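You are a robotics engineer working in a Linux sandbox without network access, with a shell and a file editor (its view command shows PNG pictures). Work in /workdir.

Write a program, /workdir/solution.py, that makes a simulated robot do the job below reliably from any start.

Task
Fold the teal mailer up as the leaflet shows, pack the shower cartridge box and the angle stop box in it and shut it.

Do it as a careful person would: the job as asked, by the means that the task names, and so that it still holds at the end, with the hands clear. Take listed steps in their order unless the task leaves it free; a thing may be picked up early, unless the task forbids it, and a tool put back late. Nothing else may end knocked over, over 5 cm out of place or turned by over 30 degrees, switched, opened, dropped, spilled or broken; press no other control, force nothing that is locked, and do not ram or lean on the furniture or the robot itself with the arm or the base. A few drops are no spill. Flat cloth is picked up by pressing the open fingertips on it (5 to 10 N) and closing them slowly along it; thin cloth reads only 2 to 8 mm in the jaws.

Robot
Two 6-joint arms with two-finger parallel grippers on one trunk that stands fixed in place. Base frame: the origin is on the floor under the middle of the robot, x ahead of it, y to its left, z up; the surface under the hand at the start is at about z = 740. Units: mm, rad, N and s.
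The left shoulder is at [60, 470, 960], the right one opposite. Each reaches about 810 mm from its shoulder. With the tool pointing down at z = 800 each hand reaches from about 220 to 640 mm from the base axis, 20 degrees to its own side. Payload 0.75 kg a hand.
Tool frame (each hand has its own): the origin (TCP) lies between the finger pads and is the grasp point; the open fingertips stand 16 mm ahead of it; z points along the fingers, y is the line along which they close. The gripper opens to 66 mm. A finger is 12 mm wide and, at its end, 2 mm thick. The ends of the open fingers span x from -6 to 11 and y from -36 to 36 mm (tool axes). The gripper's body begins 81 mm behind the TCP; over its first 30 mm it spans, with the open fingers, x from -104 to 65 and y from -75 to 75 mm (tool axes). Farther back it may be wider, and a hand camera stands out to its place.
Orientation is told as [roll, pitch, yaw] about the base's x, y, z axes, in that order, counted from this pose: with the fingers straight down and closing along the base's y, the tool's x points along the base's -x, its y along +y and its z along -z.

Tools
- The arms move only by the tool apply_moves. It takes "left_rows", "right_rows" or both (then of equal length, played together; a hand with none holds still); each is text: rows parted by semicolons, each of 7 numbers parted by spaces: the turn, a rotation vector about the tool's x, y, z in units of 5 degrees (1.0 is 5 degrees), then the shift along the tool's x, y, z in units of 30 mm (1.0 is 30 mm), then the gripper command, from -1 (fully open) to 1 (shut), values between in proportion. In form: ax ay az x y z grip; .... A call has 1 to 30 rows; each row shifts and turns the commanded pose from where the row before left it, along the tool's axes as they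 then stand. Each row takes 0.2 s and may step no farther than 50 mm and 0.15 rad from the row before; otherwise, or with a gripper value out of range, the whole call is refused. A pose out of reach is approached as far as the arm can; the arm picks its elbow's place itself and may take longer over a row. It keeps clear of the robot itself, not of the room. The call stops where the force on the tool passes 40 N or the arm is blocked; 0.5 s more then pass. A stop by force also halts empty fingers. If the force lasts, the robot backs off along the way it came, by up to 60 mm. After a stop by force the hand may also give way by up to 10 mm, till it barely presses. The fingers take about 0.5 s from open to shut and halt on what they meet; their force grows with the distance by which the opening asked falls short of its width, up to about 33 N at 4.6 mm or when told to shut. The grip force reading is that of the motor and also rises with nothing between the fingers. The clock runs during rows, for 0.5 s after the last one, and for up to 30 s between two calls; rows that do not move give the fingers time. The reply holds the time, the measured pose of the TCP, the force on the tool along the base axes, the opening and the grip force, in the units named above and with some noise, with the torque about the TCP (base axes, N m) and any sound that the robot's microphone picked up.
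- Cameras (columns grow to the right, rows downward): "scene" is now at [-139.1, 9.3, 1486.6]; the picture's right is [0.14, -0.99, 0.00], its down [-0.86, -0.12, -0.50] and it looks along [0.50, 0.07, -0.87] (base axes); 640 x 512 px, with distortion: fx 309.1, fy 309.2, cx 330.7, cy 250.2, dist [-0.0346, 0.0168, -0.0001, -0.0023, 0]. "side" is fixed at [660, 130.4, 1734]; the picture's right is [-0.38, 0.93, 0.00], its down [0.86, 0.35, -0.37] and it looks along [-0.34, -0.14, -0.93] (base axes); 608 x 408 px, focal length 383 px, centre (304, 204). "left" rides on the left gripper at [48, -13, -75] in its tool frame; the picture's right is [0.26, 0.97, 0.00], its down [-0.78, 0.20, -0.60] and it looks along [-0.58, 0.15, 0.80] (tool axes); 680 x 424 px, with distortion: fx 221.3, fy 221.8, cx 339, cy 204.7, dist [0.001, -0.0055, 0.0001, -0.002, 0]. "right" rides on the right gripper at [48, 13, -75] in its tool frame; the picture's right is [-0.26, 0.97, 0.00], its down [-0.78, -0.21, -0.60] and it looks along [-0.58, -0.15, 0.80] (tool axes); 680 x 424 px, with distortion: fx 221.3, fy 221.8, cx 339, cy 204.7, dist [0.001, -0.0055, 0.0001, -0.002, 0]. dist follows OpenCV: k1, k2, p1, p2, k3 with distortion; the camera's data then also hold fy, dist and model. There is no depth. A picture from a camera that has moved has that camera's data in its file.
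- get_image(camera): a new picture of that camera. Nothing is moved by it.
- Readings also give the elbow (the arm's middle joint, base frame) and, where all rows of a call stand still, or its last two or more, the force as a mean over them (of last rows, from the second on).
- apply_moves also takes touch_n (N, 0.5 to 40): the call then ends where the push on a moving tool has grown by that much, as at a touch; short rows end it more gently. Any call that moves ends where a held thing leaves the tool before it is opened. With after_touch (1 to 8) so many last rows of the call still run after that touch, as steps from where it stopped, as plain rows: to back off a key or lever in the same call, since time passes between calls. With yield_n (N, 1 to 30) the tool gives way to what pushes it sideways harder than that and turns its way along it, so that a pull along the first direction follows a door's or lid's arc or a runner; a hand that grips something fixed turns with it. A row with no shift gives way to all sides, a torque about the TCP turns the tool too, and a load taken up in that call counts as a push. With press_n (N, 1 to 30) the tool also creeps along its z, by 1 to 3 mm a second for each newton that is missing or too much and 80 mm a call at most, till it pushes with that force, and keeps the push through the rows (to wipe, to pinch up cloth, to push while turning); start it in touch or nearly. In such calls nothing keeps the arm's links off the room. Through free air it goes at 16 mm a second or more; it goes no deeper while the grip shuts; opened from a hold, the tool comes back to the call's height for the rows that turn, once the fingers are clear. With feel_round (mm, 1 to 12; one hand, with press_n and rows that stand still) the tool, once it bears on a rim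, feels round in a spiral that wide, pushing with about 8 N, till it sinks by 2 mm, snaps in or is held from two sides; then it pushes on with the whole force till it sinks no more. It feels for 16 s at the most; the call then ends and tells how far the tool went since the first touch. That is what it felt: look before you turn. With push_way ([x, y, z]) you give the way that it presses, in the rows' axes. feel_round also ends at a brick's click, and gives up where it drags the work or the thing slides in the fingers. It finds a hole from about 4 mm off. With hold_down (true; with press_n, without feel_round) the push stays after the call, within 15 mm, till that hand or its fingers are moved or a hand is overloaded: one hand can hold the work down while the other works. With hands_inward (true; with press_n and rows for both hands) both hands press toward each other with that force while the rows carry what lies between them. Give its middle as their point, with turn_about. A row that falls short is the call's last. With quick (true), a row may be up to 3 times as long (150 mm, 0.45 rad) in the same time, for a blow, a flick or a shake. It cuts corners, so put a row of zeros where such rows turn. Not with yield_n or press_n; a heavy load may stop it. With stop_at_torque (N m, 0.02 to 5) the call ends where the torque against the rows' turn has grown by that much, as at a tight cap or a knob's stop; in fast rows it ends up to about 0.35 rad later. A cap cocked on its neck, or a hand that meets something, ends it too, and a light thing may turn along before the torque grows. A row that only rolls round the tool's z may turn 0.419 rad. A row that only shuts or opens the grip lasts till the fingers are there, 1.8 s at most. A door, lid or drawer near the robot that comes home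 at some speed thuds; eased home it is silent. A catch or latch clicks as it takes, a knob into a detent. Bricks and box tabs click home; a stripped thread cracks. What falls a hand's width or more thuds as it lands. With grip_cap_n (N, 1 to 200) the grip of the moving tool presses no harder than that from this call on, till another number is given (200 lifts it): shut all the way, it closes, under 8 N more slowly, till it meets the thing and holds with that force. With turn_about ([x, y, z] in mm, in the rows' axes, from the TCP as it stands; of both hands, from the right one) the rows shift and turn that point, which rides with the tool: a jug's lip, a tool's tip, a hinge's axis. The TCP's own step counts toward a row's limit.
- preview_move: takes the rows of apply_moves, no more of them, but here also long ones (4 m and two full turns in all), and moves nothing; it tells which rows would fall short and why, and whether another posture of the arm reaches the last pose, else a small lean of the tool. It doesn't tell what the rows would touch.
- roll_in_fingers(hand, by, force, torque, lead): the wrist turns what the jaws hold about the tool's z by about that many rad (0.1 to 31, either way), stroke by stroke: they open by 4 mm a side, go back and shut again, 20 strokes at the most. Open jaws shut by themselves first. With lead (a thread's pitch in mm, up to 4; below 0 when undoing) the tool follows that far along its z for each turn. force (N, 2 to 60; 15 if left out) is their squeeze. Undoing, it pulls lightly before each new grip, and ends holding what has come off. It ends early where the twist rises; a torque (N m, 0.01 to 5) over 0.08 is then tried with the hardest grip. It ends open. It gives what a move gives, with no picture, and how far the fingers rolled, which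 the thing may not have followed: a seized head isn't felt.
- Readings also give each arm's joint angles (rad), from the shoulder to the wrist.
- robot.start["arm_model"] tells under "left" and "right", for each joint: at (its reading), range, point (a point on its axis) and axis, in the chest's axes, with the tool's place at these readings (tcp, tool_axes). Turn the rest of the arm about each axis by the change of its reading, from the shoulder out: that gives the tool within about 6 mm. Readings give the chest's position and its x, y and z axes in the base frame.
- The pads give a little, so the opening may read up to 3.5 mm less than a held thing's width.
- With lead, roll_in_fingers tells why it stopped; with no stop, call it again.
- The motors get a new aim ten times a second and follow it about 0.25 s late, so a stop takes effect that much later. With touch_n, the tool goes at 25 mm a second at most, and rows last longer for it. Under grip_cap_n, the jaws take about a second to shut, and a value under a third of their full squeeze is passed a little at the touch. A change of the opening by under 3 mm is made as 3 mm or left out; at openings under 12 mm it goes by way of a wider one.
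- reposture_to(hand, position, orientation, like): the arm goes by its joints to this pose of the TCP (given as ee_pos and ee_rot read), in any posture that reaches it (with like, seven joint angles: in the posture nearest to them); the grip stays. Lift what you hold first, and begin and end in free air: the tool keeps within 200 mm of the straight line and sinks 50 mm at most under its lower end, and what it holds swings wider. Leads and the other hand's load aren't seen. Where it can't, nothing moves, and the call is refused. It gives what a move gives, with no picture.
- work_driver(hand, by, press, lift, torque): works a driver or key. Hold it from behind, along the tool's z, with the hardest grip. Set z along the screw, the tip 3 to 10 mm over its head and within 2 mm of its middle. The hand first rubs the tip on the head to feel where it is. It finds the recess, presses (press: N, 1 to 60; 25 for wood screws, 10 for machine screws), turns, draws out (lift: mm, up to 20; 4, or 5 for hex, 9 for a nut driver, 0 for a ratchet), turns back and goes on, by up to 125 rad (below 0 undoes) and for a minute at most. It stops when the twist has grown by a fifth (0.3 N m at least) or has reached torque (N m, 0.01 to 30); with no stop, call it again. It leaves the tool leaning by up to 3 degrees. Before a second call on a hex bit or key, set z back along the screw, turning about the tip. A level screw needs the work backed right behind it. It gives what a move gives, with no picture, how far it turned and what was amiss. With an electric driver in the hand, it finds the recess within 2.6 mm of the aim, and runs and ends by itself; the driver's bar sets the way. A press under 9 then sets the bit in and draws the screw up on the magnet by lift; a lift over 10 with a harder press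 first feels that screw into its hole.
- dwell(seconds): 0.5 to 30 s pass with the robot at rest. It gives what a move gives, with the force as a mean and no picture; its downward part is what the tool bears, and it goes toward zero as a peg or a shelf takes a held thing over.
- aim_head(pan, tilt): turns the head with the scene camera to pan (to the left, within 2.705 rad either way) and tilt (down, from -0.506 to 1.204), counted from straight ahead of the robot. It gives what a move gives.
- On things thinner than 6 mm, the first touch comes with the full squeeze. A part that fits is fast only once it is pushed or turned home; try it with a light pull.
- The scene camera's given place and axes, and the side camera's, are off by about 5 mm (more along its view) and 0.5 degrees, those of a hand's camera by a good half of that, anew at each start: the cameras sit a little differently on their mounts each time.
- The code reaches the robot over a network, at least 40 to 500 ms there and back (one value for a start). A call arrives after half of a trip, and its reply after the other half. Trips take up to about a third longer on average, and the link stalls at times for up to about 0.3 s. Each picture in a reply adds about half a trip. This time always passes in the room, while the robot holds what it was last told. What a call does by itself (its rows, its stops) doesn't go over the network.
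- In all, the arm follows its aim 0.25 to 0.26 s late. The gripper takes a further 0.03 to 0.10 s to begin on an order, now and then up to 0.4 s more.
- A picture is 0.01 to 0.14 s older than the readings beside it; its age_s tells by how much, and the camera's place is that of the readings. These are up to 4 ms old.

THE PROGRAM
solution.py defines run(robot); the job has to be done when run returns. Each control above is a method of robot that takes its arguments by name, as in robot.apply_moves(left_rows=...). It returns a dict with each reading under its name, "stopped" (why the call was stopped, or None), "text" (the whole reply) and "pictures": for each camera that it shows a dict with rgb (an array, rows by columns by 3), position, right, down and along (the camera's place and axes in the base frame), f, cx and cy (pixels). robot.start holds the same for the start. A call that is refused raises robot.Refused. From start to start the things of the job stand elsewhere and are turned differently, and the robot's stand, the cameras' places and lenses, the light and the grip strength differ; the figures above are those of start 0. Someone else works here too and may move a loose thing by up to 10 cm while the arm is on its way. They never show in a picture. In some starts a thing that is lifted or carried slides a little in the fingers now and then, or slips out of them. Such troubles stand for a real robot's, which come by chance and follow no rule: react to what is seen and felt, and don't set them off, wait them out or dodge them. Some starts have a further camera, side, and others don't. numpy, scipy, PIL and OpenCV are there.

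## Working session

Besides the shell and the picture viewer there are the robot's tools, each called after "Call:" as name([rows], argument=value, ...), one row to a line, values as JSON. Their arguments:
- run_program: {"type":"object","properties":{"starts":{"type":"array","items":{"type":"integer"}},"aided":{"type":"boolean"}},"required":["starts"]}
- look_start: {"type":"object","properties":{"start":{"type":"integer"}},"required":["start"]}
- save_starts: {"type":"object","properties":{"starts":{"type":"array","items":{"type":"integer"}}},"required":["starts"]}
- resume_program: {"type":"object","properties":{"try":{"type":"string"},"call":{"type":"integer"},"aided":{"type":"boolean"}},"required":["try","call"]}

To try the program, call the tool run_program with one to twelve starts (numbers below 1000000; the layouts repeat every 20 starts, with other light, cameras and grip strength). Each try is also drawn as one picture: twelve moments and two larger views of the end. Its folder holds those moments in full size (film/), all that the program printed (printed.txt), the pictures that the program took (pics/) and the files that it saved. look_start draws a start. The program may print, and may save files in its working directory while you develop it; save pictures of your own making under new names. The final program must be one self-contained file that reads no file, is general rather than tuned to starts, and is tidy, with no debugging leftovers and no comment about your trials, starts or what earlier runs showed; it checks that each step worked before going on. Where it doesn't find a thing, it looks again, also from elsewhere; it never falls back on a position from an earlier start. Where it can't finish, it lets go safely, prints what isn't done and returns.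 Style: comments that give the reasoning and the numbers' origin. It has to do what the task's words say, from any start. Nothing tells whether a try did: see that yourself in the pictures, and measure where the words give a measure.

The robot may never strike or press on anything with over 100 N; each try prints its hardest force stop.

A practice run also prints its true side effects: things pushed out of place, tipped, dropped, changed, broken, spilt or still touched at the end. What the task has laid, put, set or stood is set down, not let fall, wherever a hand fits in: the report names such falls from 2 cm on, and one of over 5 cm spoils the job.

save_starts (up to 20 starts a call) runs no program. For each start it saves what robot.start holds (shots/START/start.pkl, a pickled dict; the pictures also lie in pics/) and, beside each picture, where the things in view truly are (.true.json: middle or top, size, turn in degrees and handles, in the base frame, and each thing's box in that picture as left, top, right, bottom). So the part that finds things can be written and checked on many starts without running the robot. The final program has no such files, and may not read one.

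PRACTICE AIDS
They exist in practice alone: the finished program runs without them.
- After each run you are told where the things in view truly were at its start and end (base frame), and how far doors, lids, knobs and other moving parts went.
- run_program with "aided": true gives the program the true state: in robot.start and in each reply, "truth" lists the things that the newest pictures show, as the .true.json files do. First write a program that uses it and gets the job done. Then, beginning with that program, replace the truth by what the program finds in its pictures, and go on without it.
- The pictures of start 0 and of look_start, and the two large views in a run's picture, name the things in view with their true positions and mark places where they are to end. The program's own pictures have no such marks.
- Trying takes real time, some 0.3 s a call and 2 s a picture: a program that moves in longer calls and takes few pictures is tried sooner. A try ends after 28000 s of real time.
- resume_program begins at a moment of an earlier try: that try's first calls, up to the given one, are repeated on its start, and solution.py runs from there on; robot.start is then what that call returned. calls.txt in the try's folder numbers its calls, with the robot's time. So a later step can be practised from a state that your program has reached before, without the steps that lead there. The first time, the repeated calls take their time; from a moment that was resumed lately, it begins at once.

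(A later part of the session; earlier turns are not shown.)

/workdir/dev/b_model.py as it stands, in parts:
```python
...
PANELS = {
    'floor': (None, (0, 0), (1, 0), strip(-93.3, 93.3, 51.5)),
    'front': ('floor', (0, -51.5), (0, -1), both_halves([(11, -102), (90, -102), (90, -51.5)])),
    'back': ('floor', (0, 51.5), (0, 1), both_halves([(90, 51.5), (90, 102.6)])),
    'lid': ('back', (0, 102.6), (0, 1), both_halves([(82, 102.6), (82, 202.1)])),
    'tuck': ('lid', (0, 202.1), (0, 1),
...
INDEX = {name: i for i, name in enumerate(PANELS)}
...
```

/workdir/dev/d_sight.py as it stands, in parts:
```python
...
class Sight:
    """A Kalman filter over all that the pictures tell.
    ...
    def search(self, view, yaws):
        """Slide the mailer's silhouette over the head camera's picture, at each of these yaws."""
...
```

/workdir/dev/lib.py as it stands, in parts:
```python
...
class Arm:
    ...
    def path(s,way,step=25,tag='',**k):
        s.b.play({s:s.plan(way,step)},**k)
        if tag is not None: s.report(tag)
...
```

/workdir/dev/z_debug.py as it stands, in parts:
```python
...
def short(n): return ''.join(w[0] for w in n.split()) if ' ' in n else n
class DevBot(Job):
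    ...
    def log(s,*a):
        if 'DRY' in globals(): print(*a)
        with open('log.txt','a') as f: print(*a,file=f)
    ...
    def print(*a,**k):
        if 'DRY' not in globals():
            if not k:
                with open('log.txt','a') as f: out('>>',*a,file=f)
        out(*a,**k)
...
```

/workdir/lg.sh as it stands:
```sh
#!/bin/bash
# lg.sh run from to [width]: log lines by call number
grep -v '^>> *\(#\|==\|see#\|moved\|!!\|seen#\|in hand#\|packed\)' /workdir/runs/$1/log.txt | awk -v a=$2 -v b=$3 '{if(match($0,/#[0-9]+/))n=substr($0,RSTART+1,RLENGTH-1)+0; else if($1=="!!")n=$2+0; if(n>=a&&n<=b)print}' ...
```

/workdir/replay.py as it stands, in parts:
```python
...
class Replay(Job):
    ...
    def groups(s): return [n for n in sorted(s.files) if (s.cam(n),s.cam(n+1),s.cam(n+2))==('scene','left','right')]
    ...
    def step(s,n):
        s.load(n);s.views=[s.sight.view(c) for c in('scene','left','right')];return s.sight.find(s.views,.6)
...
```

```bash
cd /workdir && ./lg.sh 059_start314 518 558 210; for s in 200 201 206 218 302 303 307 308; do echo "--- $s"; grep -E 'steady|steer \[52|steer \[54|steer \[66|steer \[72|follow \(86| off ' runs/059_start$s/log.txt | awk '/steer \[52\./{f++} {a[NR]=$0; if($0~/steer \[52\./ && !s){s=NR}} END{for(i=s-1;i<s+8;i++) print a[i]}' | sed 's/  */ /g' | cut -c1-170; done
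```

```text
 see#520 slr 438 0.91 d(3.7 1.8 -0.1) tuck=-2/-6
== #520 folding the left wing: wl=91 back=89 (357 -9 742 y-87 t0)
#523 steady r[85.2 -21. 52.8] e[0.2 -1. -1.2] F[0 2 17] w45.8 M=(357 -9 741 y-87 t0)
#528 gripped l[-61.6 58.8 178.9] e[0.4 1. 0.] F[-3 -4 2] w1.9 lid=-2 tuck=-1 M=(357 -9 742 y-87 t0)
#529 twist 29 l[-61.8 41.6 176.5] e[0.2 -2. 0.6] F[0 2 -1] w1.9 lid=0 tuck=26 M=(357 -9 741 y-88 t0)
#530 twist 65 l[-61.5 30. 165.2] e[0.5 -2. 0.7] F[-1 0 2] w1.9 tuck=62 M=(357 -9 742 y-88 t0)
#531 twist 100 l[-60.9 26.6 150.1] e[1.1 -2.6 1.6] F[-6 -6 5] w1.9 lid=2 tuck=95 M=(358 -10 741 y-88 t0)
#534 back l[-60. 31.9 168.7] e[2. -3.1 -0.2] F[3 -1 0] w1.9 tuck=50 back=90 M=(359 -10 741 y-89 t0)
#535 free 
 see#540 slr 373 0.71 d(4.2 1.9 0.5) wl=94/91 tuck=113/50
== #540 shutting the lid: lid=2 tuck=50 back=90 (359 -10 742 y-89 t0)
 moved 545 teal mailer [359.0, -10.0, 742.0] [336.0, -14.0, 742.0] -89.0 -82.0
 moved 545 shower cartridge box [365.0, 22.0, 760.0] [338.0, 18.0, 760.0] -91.0 -84.0
 moved 545 angle stop box [352.0, -58.0, 759.0] [335.0, -62.0, 759.0] 4.0 10.0
#545 lid 24 l[1.6 12.6 127.6] e[5.6 -9.7 -3.2] F[7 7 1] lid=13 back=92 M=(336 -14 742 y-82 t0)
 moved 546 teal mailer [336.0, -14.0, 742.0] [311.0, -17.0, 742.0] -82.0 -75.0
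 moved 546 shower cartridge box [338.0, 18.0, 760.0] [310.0, 16.0, 760.0] -84.0 -77.0
 moved 546 angle stop box [335.0, -62.0, 759.0] [316.0, -65.0, 759.0] 10.0 17.0
#546 lid 48 l[-2.7 -12.9 105.3] e[1.3 -5.1 -5.8] F[6 5 1] lid=18 M=(311 -17 742 y-75 t0)
 moved 547 teal mailer [311.0, -17.0, 742.0] [293.0, -22.0, 742.0] -75.0 -69.0
 moved 547 shower cartridge box [310.0, 16.0, 760.0] [288.0, 11.0, 760.0] -77.0 -71.0
 moved 547 angle stop box [316.0, -65.0, 759.0] [303.0, -69.0, 759.0] 17.0 24.0
#547 lid 70 l[-5.5 -23.7 80.2] e[-1.5 1.5 -4.6] F[0 3 5] M=(293 -22 742 y-69 t0)
#548 lid 91 l[-3.3 -26.6 64.] e[0.7 5.1 9.7] F[-6 -1 21] lid=20 tuck=68 M=(286 -24 741 y-69 t0)
#551 insisted l[-1.7 -26.4 64.1] e[2.3 5.3 9.8] F[-8 -3 26] lid=21
#554 off lid=11 tuck=56 back=91 M=(281 -26 741 y-66 t0)
 see#558 slr 350 0.86 d(3.5 1.6 0.3) lid=14/11 wl=94/91
== #558 shutting the lid: lid=11 tuck=56 back=91 (281 -26 741 y-66 t0)
 reach ['touch_down:1000', 'fly:879', 'play:1873', 'play:841', 'plan:316'] [1.26, 0.25, 2.43, -2.91, 0.45, 3.0] left 0.0
>> putting the mailer back: the left hand cannot reach [208. 67. 827.]
--- 200
#527 steady r[ 90.7 -21.3 54.3] e[-0.9 -1.3 0.3] F[-2 0 21] w45.7 ir=84 rr=95
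#530 steer [52. 54.8] l[ 26.5 -26.4 95. ] e[ 0.9 -3.3 -5.2] F[7 7 0] w61.9 lid=59
#534 steer [52 80] l[ 25.3 -20.7 94.9] e[-0.4 0. -0.1] F[6 3 0] w53.3 back=90 lid=57 tuck=67
#553 follow (86, 176, 0, 66.0, 5) l[ 21.9 -55.6 54.4] e[-4.1 -1.3 -6.3] F[1 2 3] lid=91 tuck=89
#555 off tuck=88




--- 201
#631 steady r[ 89.9 -20.7 54.1] e[-1.7 -0.7 0.1] F[-2 3 21] w46.1 lid=39
#635 steer [52. 58.1] l[ 25.8 -24.1 94. ] e[ 0.1 -1.1 -5.5] F[7 7 1] w61.9 back=90 lid=56 tuck=54
#639 steer [52 80] l[ 27.3 -21.6 96.7] e[ 1.6 -0.9 1.7] F[8 3 0] w55.4 lid=53 tuck=68
#657 follow (86, 176, 0, 66.0, 5) l[ 21.6 -53.6 54.9] e[-4.4 0.8 -5.7] F[-2 0 4] lid=88 tuck=91
#659 off lid=89 tuck=90




--- 206
#594 steady r[ 88.6 -21.3 53.7] e[-1.1 -1.3 -0.3] F[-1 -2 24] w45.8 
#597 steer [52. 55.6] l[ 23.8 -24.3 93.7] e[-1.9 -1.3 -6.4] F[9 6 0] w62.2 lid=57 tuck=53
#601 steer [52 80] l[ 25.8 -22.2 94. ] e[ 0.1 -1.6 -1. ] F[7 3 0] w55.4 lid=54 back=90 tuck=71
#622 follow (86, 176, 0, 66.0, 5) l[ 24. -52.5 56.4] e[-2. 1.8 -4.3] F[0 1 3] lid=87 tuck=92
#624 off lid=88 back=91 tuck=91




--- 218
#607 steady r[ 91.1 -18.6 55.2] e[-0.5 1.4 1.2] F[-3 1 22] w45.6 
#612 steer [52. 55.4] l[ 26.1 -24.7 96.2] e[ 0.4 -1.8 -4.1] F[6 6 0] w61.9 tuck=51 lid=54
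#616 steer [52 80] l[ 27. -21. 96.1] e[ 1.3 -0.5 0.9] F[6 3 0] w54.0 tuck=70 lid=55 back=90 M=(350 1 741 y-96 t0)
#636 follow (86, 176, 0, 66.0, 5) l[ 22.2 -54.2 55.8] e[-3.8 0. -5. ] F[-2 0 4] tuck=92 lid=88 front=89
#638 off tuck=91 lid=89




--- 302
#664 steady r[ 92.1 -19.7 54.7] e[0.5 0.3 0.7] F[-1 -1 22] w45.8 M=(350 2 741 y-93 t0)
#667 steer [52. 54.6] l[ 25.1 -26.4 94.4] e[-0.6 -3.3 -6. ] F[7 7 0] w61.8 lid=60
#671 steer [52 80] l[ 24.9 -23. 92.9] e[-0.8 -2.3 -2.2] F[6 3 0] w54.5 back=90 lid=58 tuck=67
#698 follow (86, 176, 0, 66.0, 5) l[ 22.8 -36.3 74.5] e[-3.2 18. 13.9] F[-6 1 24] lid=77 wr=128
#700 off or=90 rr=95 back=90 lid=53 wr=97 M=(361 -3 742 y-99 t0)
#730 steady r[ 90.5 -21.2 54.7] e[-1.1 -1.2 0.7] F[-1 0 23] w45.8 lid=38
#734 steer [52. 62.1] l[ 24.7 -26.7 99.5] e[-1. -3.5 1.3] F[ 7 5 -1] w61.2 lid=55
#738 steer [52 80] l[ 25.4 -25.5 91.2] e[-0.3 -4.2 -3.4] F[8 2 1] w55.4 lid=60 tuck=62 wr=92
#767 follow (86, 176, 0, 66.0, 5) l[ 20.9 -40.7 73.4] e[-5.1 14. 13.2] F[-6 1 19] ir=83 lid=75 wr=123
--- 303
#594 steady r[ 89.1 -20.7 53.8] e[-2.1 -0.7 -0.2] F[-2 -1 21] w46.1 lid=47
#600 steer [52. 54.8] l[ 25.2 -27.1 94.6] e[-0.5 -3.9 -5.6] F[8 6 0] w62.6 lid=58 M=(356 -14 741 y-90 t0)
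#604 steer [52 80] l[ 25.5 -22.2 92.5] e[-0.1 -1.4 -2.5] F[8 2 1] w54.6 tuck=71 lid=56 back=90
#630 follow (86, 176, 0, 66.0, 5) l[ 23. -41. 72.3] e[-3. 13.4 11.7] F[-5 4 21] wr=144
#632 off wr=129 lid=76
#674 off 
#693 off 
#712 off 
#730 off 
--- 307
#618 steady r[ 92. -21.4 53.4] e[ 0.4 -1.4 -0.6] F[ 1 2 24] w45.6 ber=90 rr=94 ir=85 fer=90 M=(352 -10 741 y-90 t0)
#624 steer [52. 54.3] l[ 26.1 -27.9 94.3] e[ 0.4 -4.8 -6.2] F[8 7 0] w62.1 lid=62
#627 steer [52 80] l[ 25.9 -22.2 92.7] e[ 0.2 -1.5 -2.4] F[ 8 2 -1] w53.7 lid=58 back=90 tuck=70
#645 follow (86, 176, 0, 66.0, 5) l[ 23.3 -51.1 57.1] e[-2.7 3.2 -3.5] F[-1 2 5] lid=89 tuck=91
#647 off lid=91 tuck=88




--- 308
#494 steady r[ 91.2 -19.5 52.9] e[ 0.9 0.5 -1.1] F[ 1 2 20] w45.6 
#498 steer [52. 56.5] l[ 23.9 -25.8 93.7] e[-1.8 -2.8 -6.2] F[8 7 0] w62.0 lid=57 tuck=52
#502 steer [52 80] l[ 26.1 -22.4 94.7] e[ 0.4 -1.7 -0.3] F[7 4 0] w55.5 back=90 lid=54 tuck=70
#522 follow (86, 176, 0, 66.0, 5) l[ 23.2 -54.1 56.2] e[-2.8 0.2 -4.5] F[0 1 5] back=91 lid=87 tuck=92
#524 off lid=89 tuck=91
```

```bash
cd /workdir && cat > /tmp/steer.py <<'EOF'
import re,glob,sys
for r in sorted(glob.glob('/workdir/runs/%s*'%sys.argv[1])):
    L=open(r+'/log.txt').read().split('\n');cur={};out=[];M=None
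    for l in L:
        if l.startswith('#') or l.startswith('=='):
            for k,v in re.findall(r' (lid|tuck|wr|wl)=(-?\d+)(?![/\d])',l): cur[k]=int(v)
            m=re.search(r'M=\((-?\d+) (-?\d+) \d+ y(-?\d+)',l)
            if m: M=[int(v) for v in m.groups()]
        if 'steady' in l: st=re.search(r'r\[\s*([\d.]+)',l).group(1);M0=M;rest=dict(cur)
        if 'steer [52. ' in l or 'steer [52.  ' in l:
            if out: print(r[-3:],' '.join(out))
            out=['h%s r%d/%d:'%(st,rest['lid'],rest['tuck'])]
        if out and ('steer [' in l or 'follow (86' in l or 'follow (75' in l or ' off ' in l):
            e=re.search(r'e\[([^\]]*)\]',l);e=e and [round(float(v)) for v in e.group(1).split()]
            out.append('%d/%d'%(cur['lid'],cur['tuck'])+('w%d'%cur['wr'] if cur['wr']>93 else '')+('(%d,%d)'%tuple(e[1:]) if e else '')+('M%+d'%(M[0]-M0[0]) if abs(M[0]-M0[0])>1 else ''))
            if ' off ' in l: print(r[-3:],' '.join(out));out=[]
    if out: print(r[-3:],' '.join(out))
EOF
python3 /tmp/steer.py 059; echo; python3 /tmp/steer.py 058; echo; python3 /tmp/steer.py 057
```

```text
Traceback (most recent call last):
  File "/tmp/steer.py", line 9, in <module>
    if 'steady' in l: st=re.search(r'r\[\s*([\d.]+)',l).group(1);M0=M;rest=dict(cur)
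                         ^^^^^^^^^^^^^^^^^^^^^^^^^^^^^^^^^^^^
AttributeError: 'NoneType' object has no attribute 'group'
Traceback (most recent call last):
  File "/tmp/steer.py", line 9, in <module>
    if 'steady' in l: st=re.search(r'r\[\s*([\d.]+)',l).group(1);M0=M;rest=dict(cur)
                         ^^^^^^^^^^^^^^^^^^^^^^^^^^^^^^^^^^^^
AttributeError: 'NoneType' object has no attribute 'group'
Traceback (most recent call last):
  File "/tmp/steer.py", line 9, in <module>
    if 'steady' in l: st=re.search(r'r\[\s*([\d.]+)',l).group(1);M0=M;rest=dict(cur)
                         ^^^^^^^^^^^^^^^^^^^^^^^^^^^^^^^^^^^^
AttributeError: 'NoneType' object has no attribute 'group'
```

```bash
cd /workdir && sed -i "s/if 'steady' in l:/if 'steady r' in l:/" /tmp/steer.py; python3 /tmp/steer.py 059; echo; python3 /tmp/steer.py 058; echo; python3 /tmp/steer.py 057; sed -n 1,200p dev/b_model.py
```

```text
200 h90.7 r48/49: 59/49(-3,-5) 57/67(0,0) 58/88(1,2) 61/112(1,1) 68/114(2,1) 74/113(1,0) 78/114(2,2) 79/98(0,-5) 91/89(-1,-6) 91/88
201 h89.9 r39/52: 56/54w97(-1,-6) 53/68w97(-1,2) 55/92w97(1,1) 56/115w97(2,4) 66/116w97(1,-1) 71/117w97(1,-1) 75/118w97(2,2) 75/101w97(5,-3) 88/91w97(1,-6) 89/90w97
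206 h88.6 r42/50: 57/53(-1,-6) 54/71(-2,-1) 53/96(3,3) 57/113(0,2) 64/117(2,1) 69/117(2,1) 74/116(2,2) 76/100(4,-4) 87/92(2,-4) 88/91
218 h91.1 r47/50: 54/51(-2,-4) 55/70(0,1) 56/93(2,2) 60/111(-2,0) 66/108(3,1)M+7 71/103(1,0)M+7 76/103(1,1)M+8 76/100(3,-3)M+8 88/92(0,-5)M+7 89/91M+7
302 h92.1 r48/51: 60/51(-3,-6) 58/67(-2,-2) 62/78(-1,3) 66/88w102(2,4)M+10 72/86w110(1,4)M+11 75/83w112(2,7)M+11 76/85w112(-1,6)M+11 75/56w119(16,2)M+11 77/56w128(18,14)M+11 53/56w97M+11
302 h90.5 r38/56: 55/56(-4,1) 60/62(-4,-3) 63/73w95(-2,4) 68/85w100(-7,2)M+2 72/87w104(-4,6)M+2 76/83w110(-5,8)M+2 78/81w115(-6,11)M+3 72/56w111(13,3)M+3 75/56w123(14,13)M+3 49/56w95M+3
302 h91.3 r48/56: 59/56w95(-2,-5) 58/63w95(-2,1) 62/86w95(-1,1) 63/94w102(3,6)M+11 72/88w112(0,1)M+11 74/86w116(1,6)M+11 76/84w122(-2,6)M+12 76/57w124(18,2)M+12 77/57w129(20,14)M+12 52/56w97M+12
302 h91.3 r50/55: 61/55w94(-3,-6) 59/63w94(-2,-1) 62/85w94(0,2) 67/97w100(0,1)M+7 68/98w101(3,8)M+8 68/98w101(2,9)M+8 76/101w120(2,4)M+8 90/89(-4,-16)M+8 92/88(-3,-5)M+8 92/88M+8
303 h89.1 r47/50: 58/50(-4,-6) 56/71(-1,-2) 57/90(2,3) 61/102w98(2,3)M+8 69/102w106(3,1)M+9 71/100w110(2,3)M+10 74/102w115(3,4)M+10 75/98w120(12,2)M+9 77/98w144(13,12)M+9 76/98w129M+9
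307 h92. r49/50: 62/50(-5,-6) 58/70(-2,-2) 59/88(1,2) 62/111(1,4) 70/117(2,0) 75/114(1,0) 80/114(2,1) 77/100(5,-2) 89/91(3,-4) 91/88
308 h91.2 r46/51: 57/52(-3,-6) 54/70(-2,0) 54/97(3,1) 56/116(2,2) 64/119(2,1) 69/116(1,-1) 74/117(2,1) 74/101(3,-3) 87/92(0,-4) 89/91
311 h89.8 r48/50: 60/50(-4,-6) 59/65(-3,-4) 64/73(-1,2) 68/77w99(0,2)M+12 75/82w106(2,2)M+12 77/80w108(2,6)M+12 77/81w109(-2,3)M+12 75/57w112(15,1)M+12 77/57w122(16,12)M+12 51/57w95M+12
311 h89.9 r40/57: 59/57(-5,-4) 59/64(-4,-3) 66/69(-1,3) 74/67(-8,-3)M+6 78/67w94(-3,1)M+9 82/66(-4,1)M+10 86/56(-4,3)M+10 80/56(1,-7)M+10 86/44(2,-1)M+10 79/45M+10
311 h89.7 r42/46: 61/48(-4,-7) 60/62(0,-1) 65/69(-4,0) 69/77w100(-4,2)M+9 75/79w108(-2,1)M+9 78/79w116(-2,4)M+9 84/67(-4,1)M+10 81/57(3,-7)M+11 86/43(3,-1)M+11 81/45M+11
311 h91. r42/45: 61/47(-4,-7) 60/65(-1,-2) 66/67(-1,1) 73/68(-6,0)M+6 78/68w111(0,3)M+12 80/70w114(1,7)M+12 86/57(-2,1)M+12 82/57(2,-7)M+13 86/46(2,0)M+13 82/45M+13
311 h90.3 r42/45: 58/45(-5,-3) 60/66(-2,-3) 66/68(-1,2) 74/63(-6,0)M+4 80/62w94(-1,1)M+9 83/61(-1,3)M+9 87/44(0,4)M+11 81/50(2,-6)M+11 86/43(2,0)M+11 81/45M+11
311 h91.9 r81/45: 54/49(1,-2) 62/60(2,-1) 67/59(-1,2) 74/60(-4,3)M+3 84/57(2,-5)M+11 85/57(2,1)M+11 86/50(2,6)M+11 85/50(-1,-12)M+11 86/39(1,-1)M+11 53/46M+11
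311 h89.7 r43/46: 60/47(-4,-6) 61/64(-2,-4) 67/65(-1,2)M+2 74/65(-7,0)M+5 79/65w104(-1,3)M+9 84/62(0,1)M+12 88/46(2,5)M+15 83/49(1,-8)M+15 86/42(2,0)M+15 82/45M+15
314 h90.5 r49/56: 55/56(-2,-2) 56/66(-1,1) 65/71(-2,2) 71/56(-3,7) 78/56(13,-1)M+16 78/56(-3,1)M+16 82/56(-1,3)M+16 80/56(-8,-2)M+16 86/43(-8,1)M+16 79/44M+16

201 h89.4 r46/50: 54/50(-2,-4) 55/70(-2,-2) 56/81w95(3,3)M+5 59/84w104(2,4)M+11 67/81w112(2,2)M+11 67/87w113(3,4)M+12 68/92w116(5,8)M+12 74/57w141(9,-1)M+6 75/57w157(12,10)M+6 49/57w100M+6
201 h89.2 r46/57: 55/57w95(-3,-3) 54/72w95(-2,-1) 55/92w95(1,2) 58/94w101(5,4)M+9 66/88w110(3,2)M+10 69/86w114(3,5)M+11 69/91w117(5,7)M+11 73/57w134(6,0)M+4 75/57w155(9,11)M+4 48/57w98M+4
201 h91.4 r46/57: 54/57w98(-2,-3) 55/68w98(-2,-1) 56/91w98(1,2) 61/83w98(6,1)M+13 68/73w98(2,2)M+13 73/69w98(1,0)M+13 77/69w98(2,2)M+13 79/57w98(-7,-3)M+13 86/46w98(-8,-1)M+13 53/46w98M+13
201 h89.6 r49/54: 57/54w98(-3,-5) 56/68w98(-1,0) 64/69w98(1,2)M+3 67/63w99(2,5)M+9 75/65w114(3,3)M+10 76/70w120(1,3)M+10 76/82w119(1,3)M+10 82/58w95(-5,-9)M+9 86/40w95(-4,-2)M+9 79/46w95M+9
209 h88.5 r48/50: 56/50(-1,-4) 56/69(-3,-1) 58/83(2,2)M+5 62/84w102(4,2)M+12 69/82w108(4,0)M+12 70/80w108(2,4)M+13 74/82w118(2,4)M+13 75/56w114(3,0)M+2 86/36(-4,-1)M+2 78/45M+2
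209 h89.5 r53/45: 53/48(0,-1) 60/70(1,-4) 61/69(0,4)M+3 64/73w110(4,4)M+12 72/68w128(1,1)M+12 72/75w130(0,1)M+12 74/80w133(2,4)M+12 74/56w137(9,2)M+10 76/56w156(12,14)M+10 54/56w101M+10
209 h90.2 r50/56: 56/56w95(-4,-2) 57/69w95(-3,-2) 57/88w95(0,4) 65/79w104(2,0)M+11 70/73w114(3,2)M+12 73/71w124(2,4)M+12 73/79w123(3,7)M+12 78/56w99(-2,-3)M+5 86/46w95(-3,0)M+5 74/45w95M+5
217 h91.1 r48/51: 57/51(-2,-4) 56/69(0,-1) 56/90(0,1) 56/109(2,4)M+2 62/99(6,4)M+10 70/90(1,1)M+10 75/86(0,2)M+10 79/63(-2,-5)M+10 86/48(-2,-1)M+10 53/50M+10
217 h91. r53/50: 53/52(1,0) 56/72(0,-3) 57/91(1,0) 61/97(1,-1)M+7 66/94(2,2)M+7 71/90(0,1)M+7 76/85(0,2)M+8 79/63(-3,-4)M+9 85/51(-3,-1)M+9 53/50M+9
217 h81. r50/50: 51/56(1,0) 58/75(0,-5) 58/91(2,3) 61/105(3,3)M+4 67/99(0,2)M+5 72/100(0,-2)M+5 75/100(0,2)M+5 79/98(-3,-4)M+5 88/91(-2,-4)M+5 90/89M+5
218 h89.8 r48/50: 57/50(-4,-5) 56/71(-2,-3) 59/79(1,3)M+2 62/81w106(4,5)M+11 70/78w121(4,2)M+12 72/77w129(2,2)M+12 74/83w137(3,3)M+12 74/57w141(7,2)M+9 75/57w157(9,13)M+9 50/57w100M+9
218 h90.5 r50/57: 57/57w95(-2,-6) 55/67w95(-3,-1) 56/87w95(3,2)M+3 60/88w101(3,3)M+9 68/86w112(3,0)M+11 68/86w113(4,5)M+11 69/91w115(5,8)M+11 80/57w147(0,-9)M+4 86/39w154(1,-3)M+4 53/46w95M+4
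218 h91.7 r51/57: 54/57w95(-1,-3) 58/66w95(-2,-2) 59/79w95(2,2)M+4 63/82w104(-2,0)M+8 69/82w114(1,1)M+9 72/85w123(2,2)M+10 74/86w130(2,6)M+10 74/57w136(10,0)M+9 76/57w155(12,11)M+9 54/57w100M+9
218 h90.2 r54/57: 55/57w100(-2,-4) 58/68w100(-3,-4) 62/74w100(2,1)M+5 68/72w105(-3,-3)M+9 71/70w121(3,4)M+12 74/74w129(4,4)M+12 74/84w128(3,4)M+12 81/57w147(-6,-8)M+2 86/42w154(-5,-2)M+2 75/46w138M+2
218 h89.2 r50/56: 59/56w100(-4,-6) 57/68w100(-1,0) 59/80w100(0,2)M+3 64/88w104(0,0)M+8 69/88w111(2,1)M+8 72/88w119(2,4)M+9 75/86w133(4,7)M+10 74/58w113(8,-1)M+4 86/41w95(-1,-2)M+4 77/47w95M+4

208 h91.5 r45/50: 45/50w97(-1,-3)
208 h91.5 r45/50: 55/51w97(-1,-3) 55/51w97(-4,-1) 56/65w97(-4,-1) 56/65w97(1,2) 57/91w97(1,2) 57/91w97(1,2) 59/114w97(1,2) 59/114w97(2,1) 66/117w97(2,1) 66/117w97(0,-1) 71/114w97(0,-1) 71/114w97(0,0) 76/113w97(0,0) 76/113w97
211 h90.9 r48/50: 48/50(-3,-5)
211 h90.9 r48/50: 57/50(-3,-5) 57/50(-2,0) 56/68(-2,0) 56/68(1,1) 58/92(1,1) 58/92(1,4) 59/112(1,4) 59/112(1,1) 67/115(1,1) 67/115(0,2) 72/114(0,2) 72/114(0,2) 77/114(0,2) 77/114
213 h89.8 r46/42: 46/42(-2,-5)
213 h89.8 r46/42: 56/43(-2,-5) 56/43(1,-2) 63/48(1,-2) 62/48(3,3) 66/48(3,3) 67/48(-4,4) 70/48(-4,4)M+3 73/48(5,2)M+9 78/48(5,2)M+11 78/48(2,2)M+13 80/48(2,2)M+13 80/48(1,1)M+13 84/48(1,1)M+14 84/48M+14
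213 h90.5 r50/48: 50/48(0,-3)
213 h90.5 r50/48: 54/48(0,-3) 54/48(-1,-2) 63/49(-1,-2) 63/49(2,2) 67/48(2,2) 67/48(-6,-1) 73/48(-6,-1)M+4 73/48(3,2)M+12 77/48(3,2)M+13 77/48(-2,1)M+13 80/48(-2,1)M+13 80/48(4,2)M+15 84/48(4,2)M+18 83/48M+18
213 h92.7 r50/48: 50/48(0,-3)
213 h92.7 r50/48: 54/48(0,-3) 54/48(-1,-2) 63/50(-1,-2) 63/50(4,2) 66/50(4,2)M+8 66/49(-5,-2)M+8 71/49(-5,-2)M+12 70/49(3,2)M+16 74/49(3,2)M+18 74/49(1,1)M+18 78/49(1,1)M+18 77/49(1,2)M+18 81/49(1,2)M+19 81/49M+19

# ------------------------------------------------------------------ the mailer's shape
# Its own axes: x along the long side, y from the front wall toward the lid, z up, the
# origin under the middle of the floor. The outline is that of the flat blank, in mm.
CARD = 3.0
HUB = vec(0, 45, 0)  # the flat blank fits in a circle of 218 mm about this point of it


def both_halves(half):
    return half + [(-x, y) for x, y in half[::-1]]


def strip(x0, x1, y):
    return [(x0, -y), (x1, -y), (x1, y), (x0, y)]


EAR = [(90, 53.2), (132, 54), (136.6, 58.8), (136.6, 84.6), (112, 98.7), (90, 100.3)]
WING = [(82, 104.6), (88.5, 106.2), (94.8, 109.5), (103.8, 117.2), (110.2, 125.5), (117, 136.2),
        (123, 147.8), (123, 180.9), (82, 195.5)]
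# name: the panel it hangs on, a point of its crease, the way out from there, its outline
PANELS = {
    'floor': (None, (0, 0), (1, 0), strip(-93.3, 93.3, 51.5)),
    'front': ('floor', (0, -51.5), (0, -1), both_halves([(11, -102), (90, -102), (90, -51.5)])),
    'back': ('floor', (0, 51.5), (0, 1), both_halves([(90, 51.5), (90, 102.6)])),
    'lid': ('back', (0, 102.6), (0, 1), both_halves([(82, 102.6), (82, 202.1)])),
    'tuck': ('lid', (0, 202.1), (0, 1),
             both_halves([(76.5, 202.1), (76.5, 229), (74.3, 236), (69.8, 241), (63.5, 245), (55, 247)])),
}
END = {1: ' right', -1: ' left'}
for _side, _end in END.items():
    for _name, _parent, _x, _outline in (
            ('front ear', 'front', 90, [(x, -y) for x, y in EAR]),
            ('back ear', 'back', 90, EAR),
            ('wing', 'lid', 82, WING),
            ('outer', 'floor', 93.3, strip(93.3, 144.3, 52.7)),
            ('rim', 'outer' + _end, 144.3, strip(144.3, 151.1, 48.5)),
            ('inner', 'rim' + _end, 151.1, [(151.1, -48.5), (199.5, -45.8), (199.5, 45.8), (151.1, 48.5)])):
        PANELS[_name + _end] = (_parent, (_side * _x, 0), (_side, 0), [(_side * x, y) for x, y in _outline])
INDEX = {name: i for i, name in enumerate(PANELS)}
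CORNERS = [np.array([(x, y, z) for x, y in panel[3] for z in (0, CARD)]) for panel in PANELS.values()]
# CARRIED[i, j]: panel i moves when crease j turns
CARRIED = np.eye(len(PANELS), dtype=bool)
for _name, _panel in PANELS.items():
    if _panel[0]:
        CARRIED[INDEX[_name]] |= CARRIED[INDEX[_panel[0]]]


def bounding_planes(name):
    """A panel as the planes that bound it (normal, offset), and which of these faces are teal.

    Both sides and the creases are; the cut edges show the brown flutes.
    """
    outline = np.array(PANELS[name][3], float)
    sides = np.roll(outline, -1, 0) - outline
    normals = sides[:, ::-1] * vec(1, -1) / np.linalg.norm(sides, axis=1, keepdims=True)
    normals *= np.sign(normals[0] @ (outline[0] - outline.mean(0)))
    creases = [(crease, out) for other, (parent, crease, out, _) in PANELS.items() if parent and name in (other, parent)]
    teal = [any(abs(n @ out) > 0.999 and abs((p - crease) @ out) < 0.1 for crease, out in creases)
            for n, p in zip(normals, outline)]
    planes = np.c_[normals, np.zeros(len(outline)), (normals * outline).sum(1)]
    return np.r_[planes, [(0, 0, 1, CARD), (0, 0, -1, 0)]], np.array(teal + [True, True])


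def outline_samples(spacing):
    """Panel, place and direction of points along both faces' outlines."""
    found = []
    for i, (_, _, _, outline) in enumerate(PANELS.values()):
        outline = np.array(outline, float)
        for a, b in zip(outline, np.roll(outline, -1, 0)):
            n = max(1, int(np.linalg.norm(b - a) / spacing))
            found += [(i, *(a + (b - a) * (k + 0.5) / n), z, *(b - a) / n, 0) for k in range(n) for z in (0, CARD)]
    found = np.array(found)
    # The thumb notch takes 22 mm out of the front wall's edge.
    found = found[(np.abs(found[:, 1]) > 12) | (found[:, 2] > -100)]
    return found[:, 0].astype(int), found[:, 1:4], found[:, 4:]


PLANES = [bounding_planes(name) for name in PANELS]
SAMPLES = outline_samples(5)


def place_panels(x, y, angles):
    """Rotation, shift, crease axis and crease point of each panel; angles[0] is the yaw."""
    R, t, axes = [rot(EZ, angles[0])], [vec(x, y, TABLE)], [EZ]
    points = [t[0]]
    for (parent, crease, out, _), angle in zip(list(PANELS.values())[1:], angles[1:]):
        j, crease, axis = INDEX[parent], vec(*crease, CARD / 2), vec(out[1], -out[0], 0)
        turn = rot(axis, angle)
        axes.append(R[j] @ axis)
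        points.append(t[j] + R[j] @ crease)
        t.append(t[j] + R[j] @ (crease - turn @ crease))
        R.append(R[j] @ turn)
    return np.array(R), np.array(t), np.array(axes), np.array(points)
```

```bash
cd /workdir && ls runs/059_start314/o540* runs/059_start311/o574*; python3 sheet.py 3 1 runs/059_start314/o540_scene.jpg@180,120,480,340 runs/059_start314/o540_left.jpg runs/059_start314/o540_right.jpg runs/059_start311/o574_scene.jpg@180,120,480,340 runs/059_start311/o574_left.jpg runs/059_start311/o574_right.jpg; cat sheet.py; cat replay.py
```

```text
runs/059_start311/o574_left.jpg
runs/059_start311/o574_right.jpg
runs/059_start311/o574_scene.jpg
runs/059_start314/o540_left.jpg
runs/059_start314/o540_right.jpg
runs/059_start314/o540_scene.jpg
#!/usr/bin/env python3
"""sheet.py out cols scale files...   (hand pictures are turned upright)"""
import sys
from PIL import Image,ImageDraw
cols=int(sys.argv[1]);sc=float(sys.argv[2]);fs=sys.argv[3:]
ims=[]
for f in fs:
    crop=None
    if '@' in f: f,c=f.split('@');crop=tuple(map(int,c.split(',')))
    im=Image.open(f).convert('RGB')
    if f.endswith(('_left.png','_right.png')): im=im.rotate(180)
    if crop: im=im.crop(crop)
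    im=im.resize((int(im.width*sc),int(im.height*sc)),Image.BICUBIC)
    ImageDraw.Draw(im).text((3,3),f.split('/')[-1],fill=(255,255,0));ims.append(im)
w=max(i.width for i in ims);h=max(i.height for i in ims)
W=Image.new('RGB',(w*cols,h*((len(ims)+cols-1)//cols)))
for k,i in enumerate(ims): W.paste(i,(w*(k%cols),h*(k//cols)))
W.save('/workdir/pics/s.png')
"""replay.py RUN [from to]: run the present vision code over each recorded survey, from the recorded belief"""
import sys,glob,pickle,time,os,re
import numpy as np,cv2
sys.path.insert(0,'/workdir')
from tools import snaps
G={}
exec(''.join(open(f).read() for f in sorted(glob.glob('/workdir/dev/[a-z]_*.py'))),G)
globals().update({k:v for k,v in G.items() if not k.startswith('__') and k!='run'})
def lv(f):
    d=pickle.load(open(f,'rb'));d['rgb']=cv2.imdecode(d['rgb'],1);return d
class Replay(Job):
    def __init__(s,run):
        s.dir=sorted(glob.glob(f'/workdir/runs/{run}*'),key=len)[0];s.snaps=snaps(run);d=s.snaps[min(s.snaps)]
        s.files={int(f.split('/')[-1][1:4]):f for f in glob.glob(s.dir+'/v*.pkl')}
        st=pickle.load(open('/workdir/shots/%d/start.pkl'%(int(run.split('start')[1])%20),'rb'))
        s.robot=None;s.reading=st;s.arms=s.left,s.right=Arm(s,'left'),Arm(s,'right');s.sight=Sight(s)
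        for a,v in zip(s.arms,d['parts']): a.kin.__dict__.update(v['kin'])
        s.draw=False
    def cam(s,n): return s.files[n].split('_')[-1][:-4] if n in s.files else None
    def picture(s,camera):
        s.n+=1;s.reading=s.snaps[s.n-1]['bot']['reading'];d=lv(s.files[s.n]);s.T=d['T'];return d
    def truth(s): return {TN[k[12:]]:(t['now'],s.n-t['n']) for k,t in s.T.items() if k[12:] in TN}
    def debug_fit(s,views,x,hits,share):
        t=s.truth();o=''
        if 'teal mailer' in s.T: m=s.T['teal mailer'];d=x[30:33]-np.r_[m['centre'][:2],m['yaw']];d[2]=wrap(d[2]);o='d(%.0f %.0f %.1f)'%tuple(d)
        s.err={k:x[32+INDEX[k]]-v for k,(v,age) in t.items() if k not in s.sight.fast}
        o+=''.join(f' {short(k)}={x[32+INDEX[k]]:.0f}/{t[k][0]:.0f}' for k,e in s.err.items() if abs(e)>2.5)
        s.line=f"#{s.n} {hits} {share:.2f} {o}";s.share=share
        if s.draw:
            for v in views:
                off,J,_,uv,_=s.sight.match(v,x,3);im=v.rgb.copy();im[v.usable<.5]//=2;im=cv2.resize(im,None,fx=2,fy=2,interpolation=cv2.INTER_CUBIC)
                for p,e in zip(uv,off): cv2.circle(im,tuple(np.round(p*2+.5).astype(int)),1,(255,255,0) if abs(e)<1.5 else (255,0,0),-1)
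                cv2.imwrite('/workdir/pics/o%03d_%s.jpg'%(s.n,v.camera),im[::-1,::-1,::-1] if v.camera!='scene' else im[...,::-1])
    def groups(s): return [n for n in sorted(s.files) if (s.cam(n),s.cam(n+1),s.cam(n+2))==('scene','left','right')]
    def load(s,n):
        S=s.sight;d=s.snaps[n-1]['parts'];S.__dict__.update({k:(v.copy() if hasattr(v,'copy') else v) for k,v in d[2].items()})
        for a,v in zip(s.arms,d): a.offsets=v['offsets']
        if 'seen' not in d[2]:
            prev=[m for m in s.groups() if m<n-4]
            S.seen=s.snaps[min(k for k in s.snaps if k>=prev[-1]+2)]['parts'][2]['x'] if prev else S.x.copy()
        s.n=n-1
    def step(s,n):
        s.load(n);s.views=[s.sight.view(c) for c in('scene','left','right')];return s.sight.find(s.views,.6)
if __name__=='__main__':
    b=Replay(sys.argv[1]);lo,hi=map(int,sys.argv[2:4]) if len(sys.argv)>3 else (0,9999)
    for n in b.groups():
        if lo<=n+2<=hi:
            b.draw=lo==hi;t=time.time();ok=b.step(n)
            if os.environ.get('ALL') or lo==hi or b.share<.72 or max(map(abs,b.err.values()),default=0)>6: print(sys.argv[1][-3:],b.line,'' if ok else 'REFUSED','%.0fs'%(time.time()-t),flush=True)
```

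View /workdir/pics/s.png

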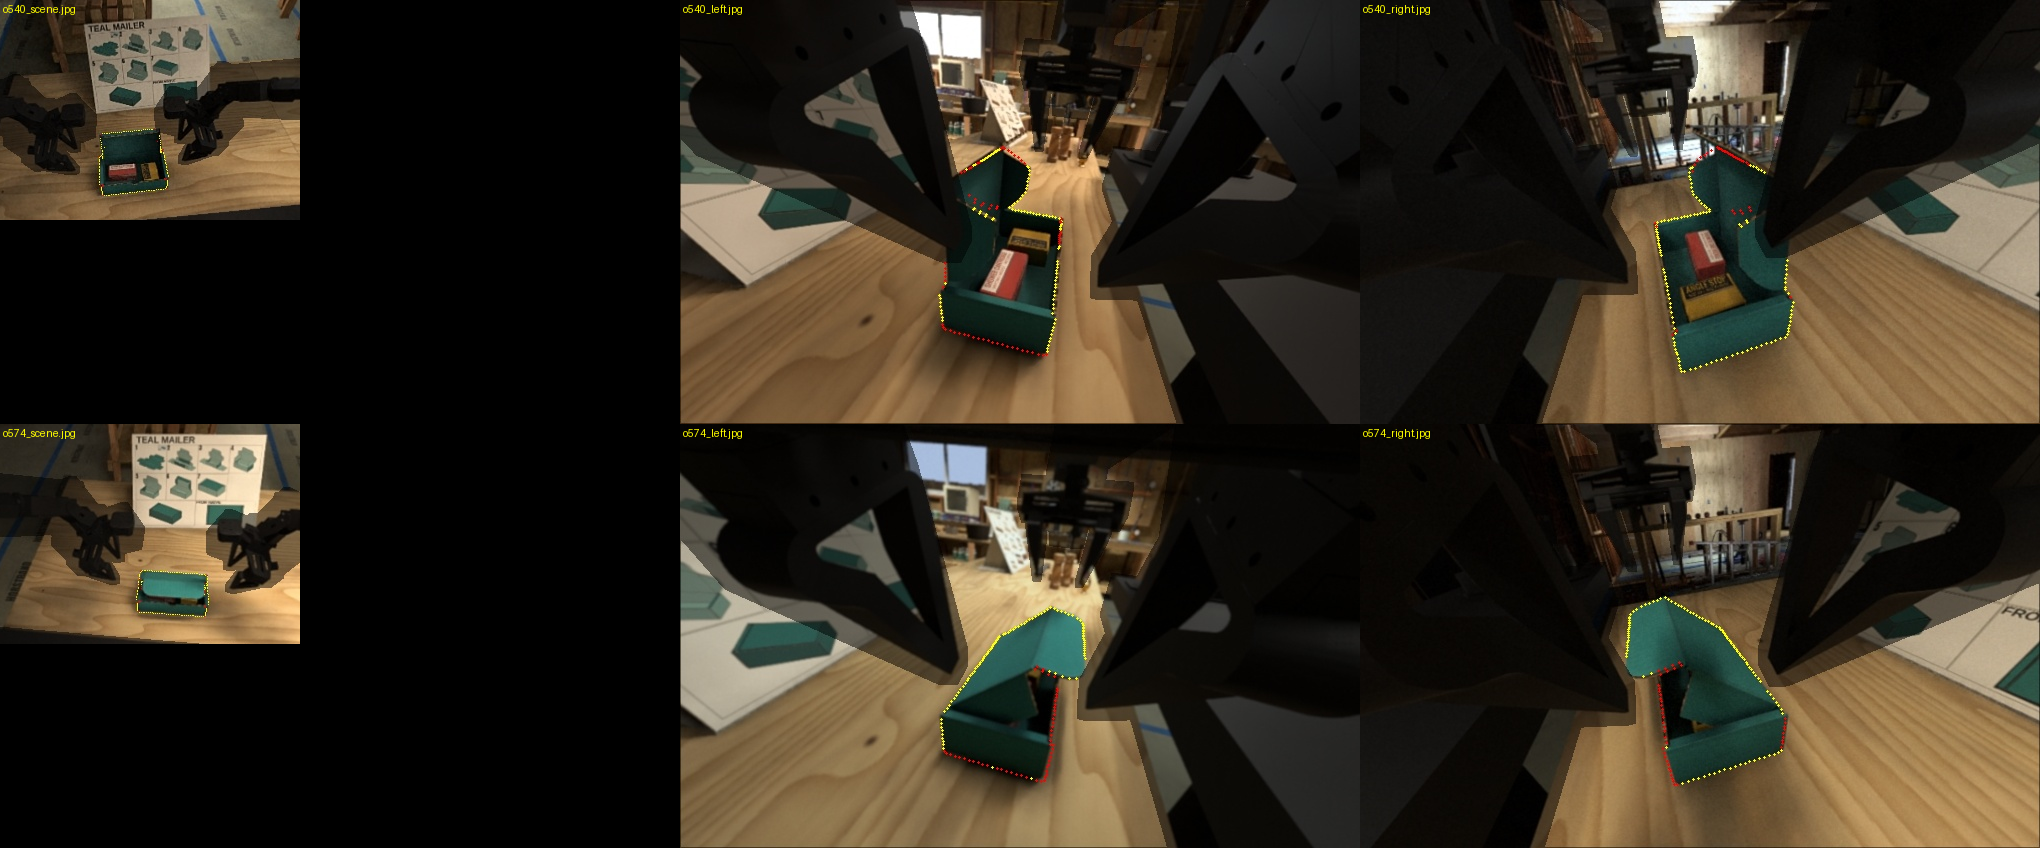

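```bash
cd /workdir && cat > /tmp/cand.py <<'EOF'
import sys;sys.path.insert(0,'/workdir')
from replay import *
b=Replay(sys.argv[1]);n=int(sys.argv[2])
_fit=Sight.fit
def fit(s,views,x):
    r=_fit(s,views,x);loose=[k for k in list(PANELS)[1:] if k not in s.fast]
    print('  from',{short(k):round(x[32+INDEX[k]]) for k in loose},'to',[round(r[0][32+INDEX[k]]) for k in loose],r[2],'%.2f'%r[3],'%.0f'%(r[2]*r[3]));return r
Sight.fit=fit
b.step(n-2);print(b.line)
EOF
python3 /tmp/cand.py 059_start314 540; python3 - <<'EOF'
import re,glob
# all surveys where vision differs much from fresh truth for lid/tuck/wings
for r in sorted(glob.glob('/workdir/runs/05[89]_*')):
    o=[]
    for l in open(r+'/log.txt'):
        if 'slr' in l:
            for k,a,b in re.findall(r'(\w+)=(-?\d+)/(-?\d+)',l):
                if abs(int(a)-int(b))>7 and k in('lid','tuck','wr','wl'): o.append(l.split()[0][3:]+' %s %s/%s'%(k,a,b)+'(%s)'%l.split()[3])
    if o: print(r[-12:],'; '.join(o[:8]))
EOF
```

```text
  from {'lid': -2, 'tuck': 53, 'wr': 92, 'wl': 92} to [-1, 58, 91, 93] 330 0.71 233
  from {'lid': 0, 'tuck': 108, 'wr': 91, 'wl': 93} to [2, 113, 91, 94] 372 0.71 265
  from {'lid': -2, 'tuck': -2, 'wr': 92, 'wl': 92} to [-2, -2, 91, 93] 298 0.58 172
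  from {'lid': 18, 'tuck': 12, 'wr': 30, 'wl': 36} to [14, 11, 33, 36] 257 0.46 118
  from {'lid': 14, 'tuck': 24, 'wr': 33, 'wl': 36} to [10, 21, 25, 39] 250 0.50 124
  from {'lid': 12, 'tuck': 30, 'wr': 36, 'wl': 39} to [8, 27, 37, 40] 251 0.48 119
  from {'lid': -2, 'tuck': 53, 'wr': 92, 'wl': 92} to [-1, 58, 91, 93] 330 0.71 233
  from {'lid': 0, 'tuck': 108, 'wr': 91, 'wl': 93} to [3, 113, 91, 94] 373 0.71 266
  from {'lid': -2, 'tuck': -2, 'wr': 92, 'wl': 92} to [-2, -1, 92, 92] 77 0.12 9
  from {'lid': -2, 'tuck': 108, 'wr': 92, 'wl': 0} to [-2, 111, 92, -1] 78 0.11 9
#540 373 0.71 d(4 2 0.5) wl=94/91 tuck=113/50
058_start200 #196 tuck 9/0(0.88)
058_start201 #534 tuck 1/-7(0.86)
058_start209 #757 wl 98/90(0.69); #767 wl 98/90(0.78); #778 wl 98/90(0.78); #789 wl 98/90(0.70); #801 wl 98/90(0.72)
058_start218 #562 wr 107/91(0.73); #582 wr 106/91(0.73); #604 wr 31/91(0.66); #637 wr 32/91(0.66); #682 wr 31/95(0.66); #732 wr 30/95(0.64); #761 wr 30/95(0.61); #809 wr 30/95(0.72)
059_start200 #187 tuck 9/0(0.91); #479 wr 105/91(0.84); #500 wr 104/91(0.69); #523 wr 104/91(0.68); #561 wr 104/91(0.73)
059_start201 #664 lid 108/89(0.85)
059_start206 #514 tuck 2/-6(0.82); #535 tuck 1/-8(0.87); #629 lid 109/88(0.76); #629 tuck 80/91(0.76)
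059_start218 #529 wr 109/91(0.81); #554 wr 109/91(0.82); #579 wr 109/91(0.67); #602 wr 109/91(0.71); #644 tuck 78/91(0.74); #644 lid 108/89(0.74); #644 wr 109/91(0.74)
059_start303 #650 tuck 105/94(0.82); #660 tuck 107/92(0.90); #678 tuck 107/88(0.89); #697 tuck 108/88(0.79); #716 tuck 108/88(0.85); #734 tuck 109/88(0.89); #752 tuck 110/88(0.89); #770 tuck 111/88(0.92)
059_start307 #653 lid 108/91(0.83)
059_start308 #422 tuck 1/-7(0.78); #530 lid 108/89(0.93)
059_start311 #689 lid 43/53(0.75); #745 lid 43/53(0.72); #788 wl 100/92(0.64); #798 wl 100/92(0.72); #798 lid 43/53(0.72); #848 wl 100/92(0.66); #912 lid 43/53(0.78)
059_start314 #92 tuck 8/-0(0.93); #540 tuck 113/50(0.71)
```

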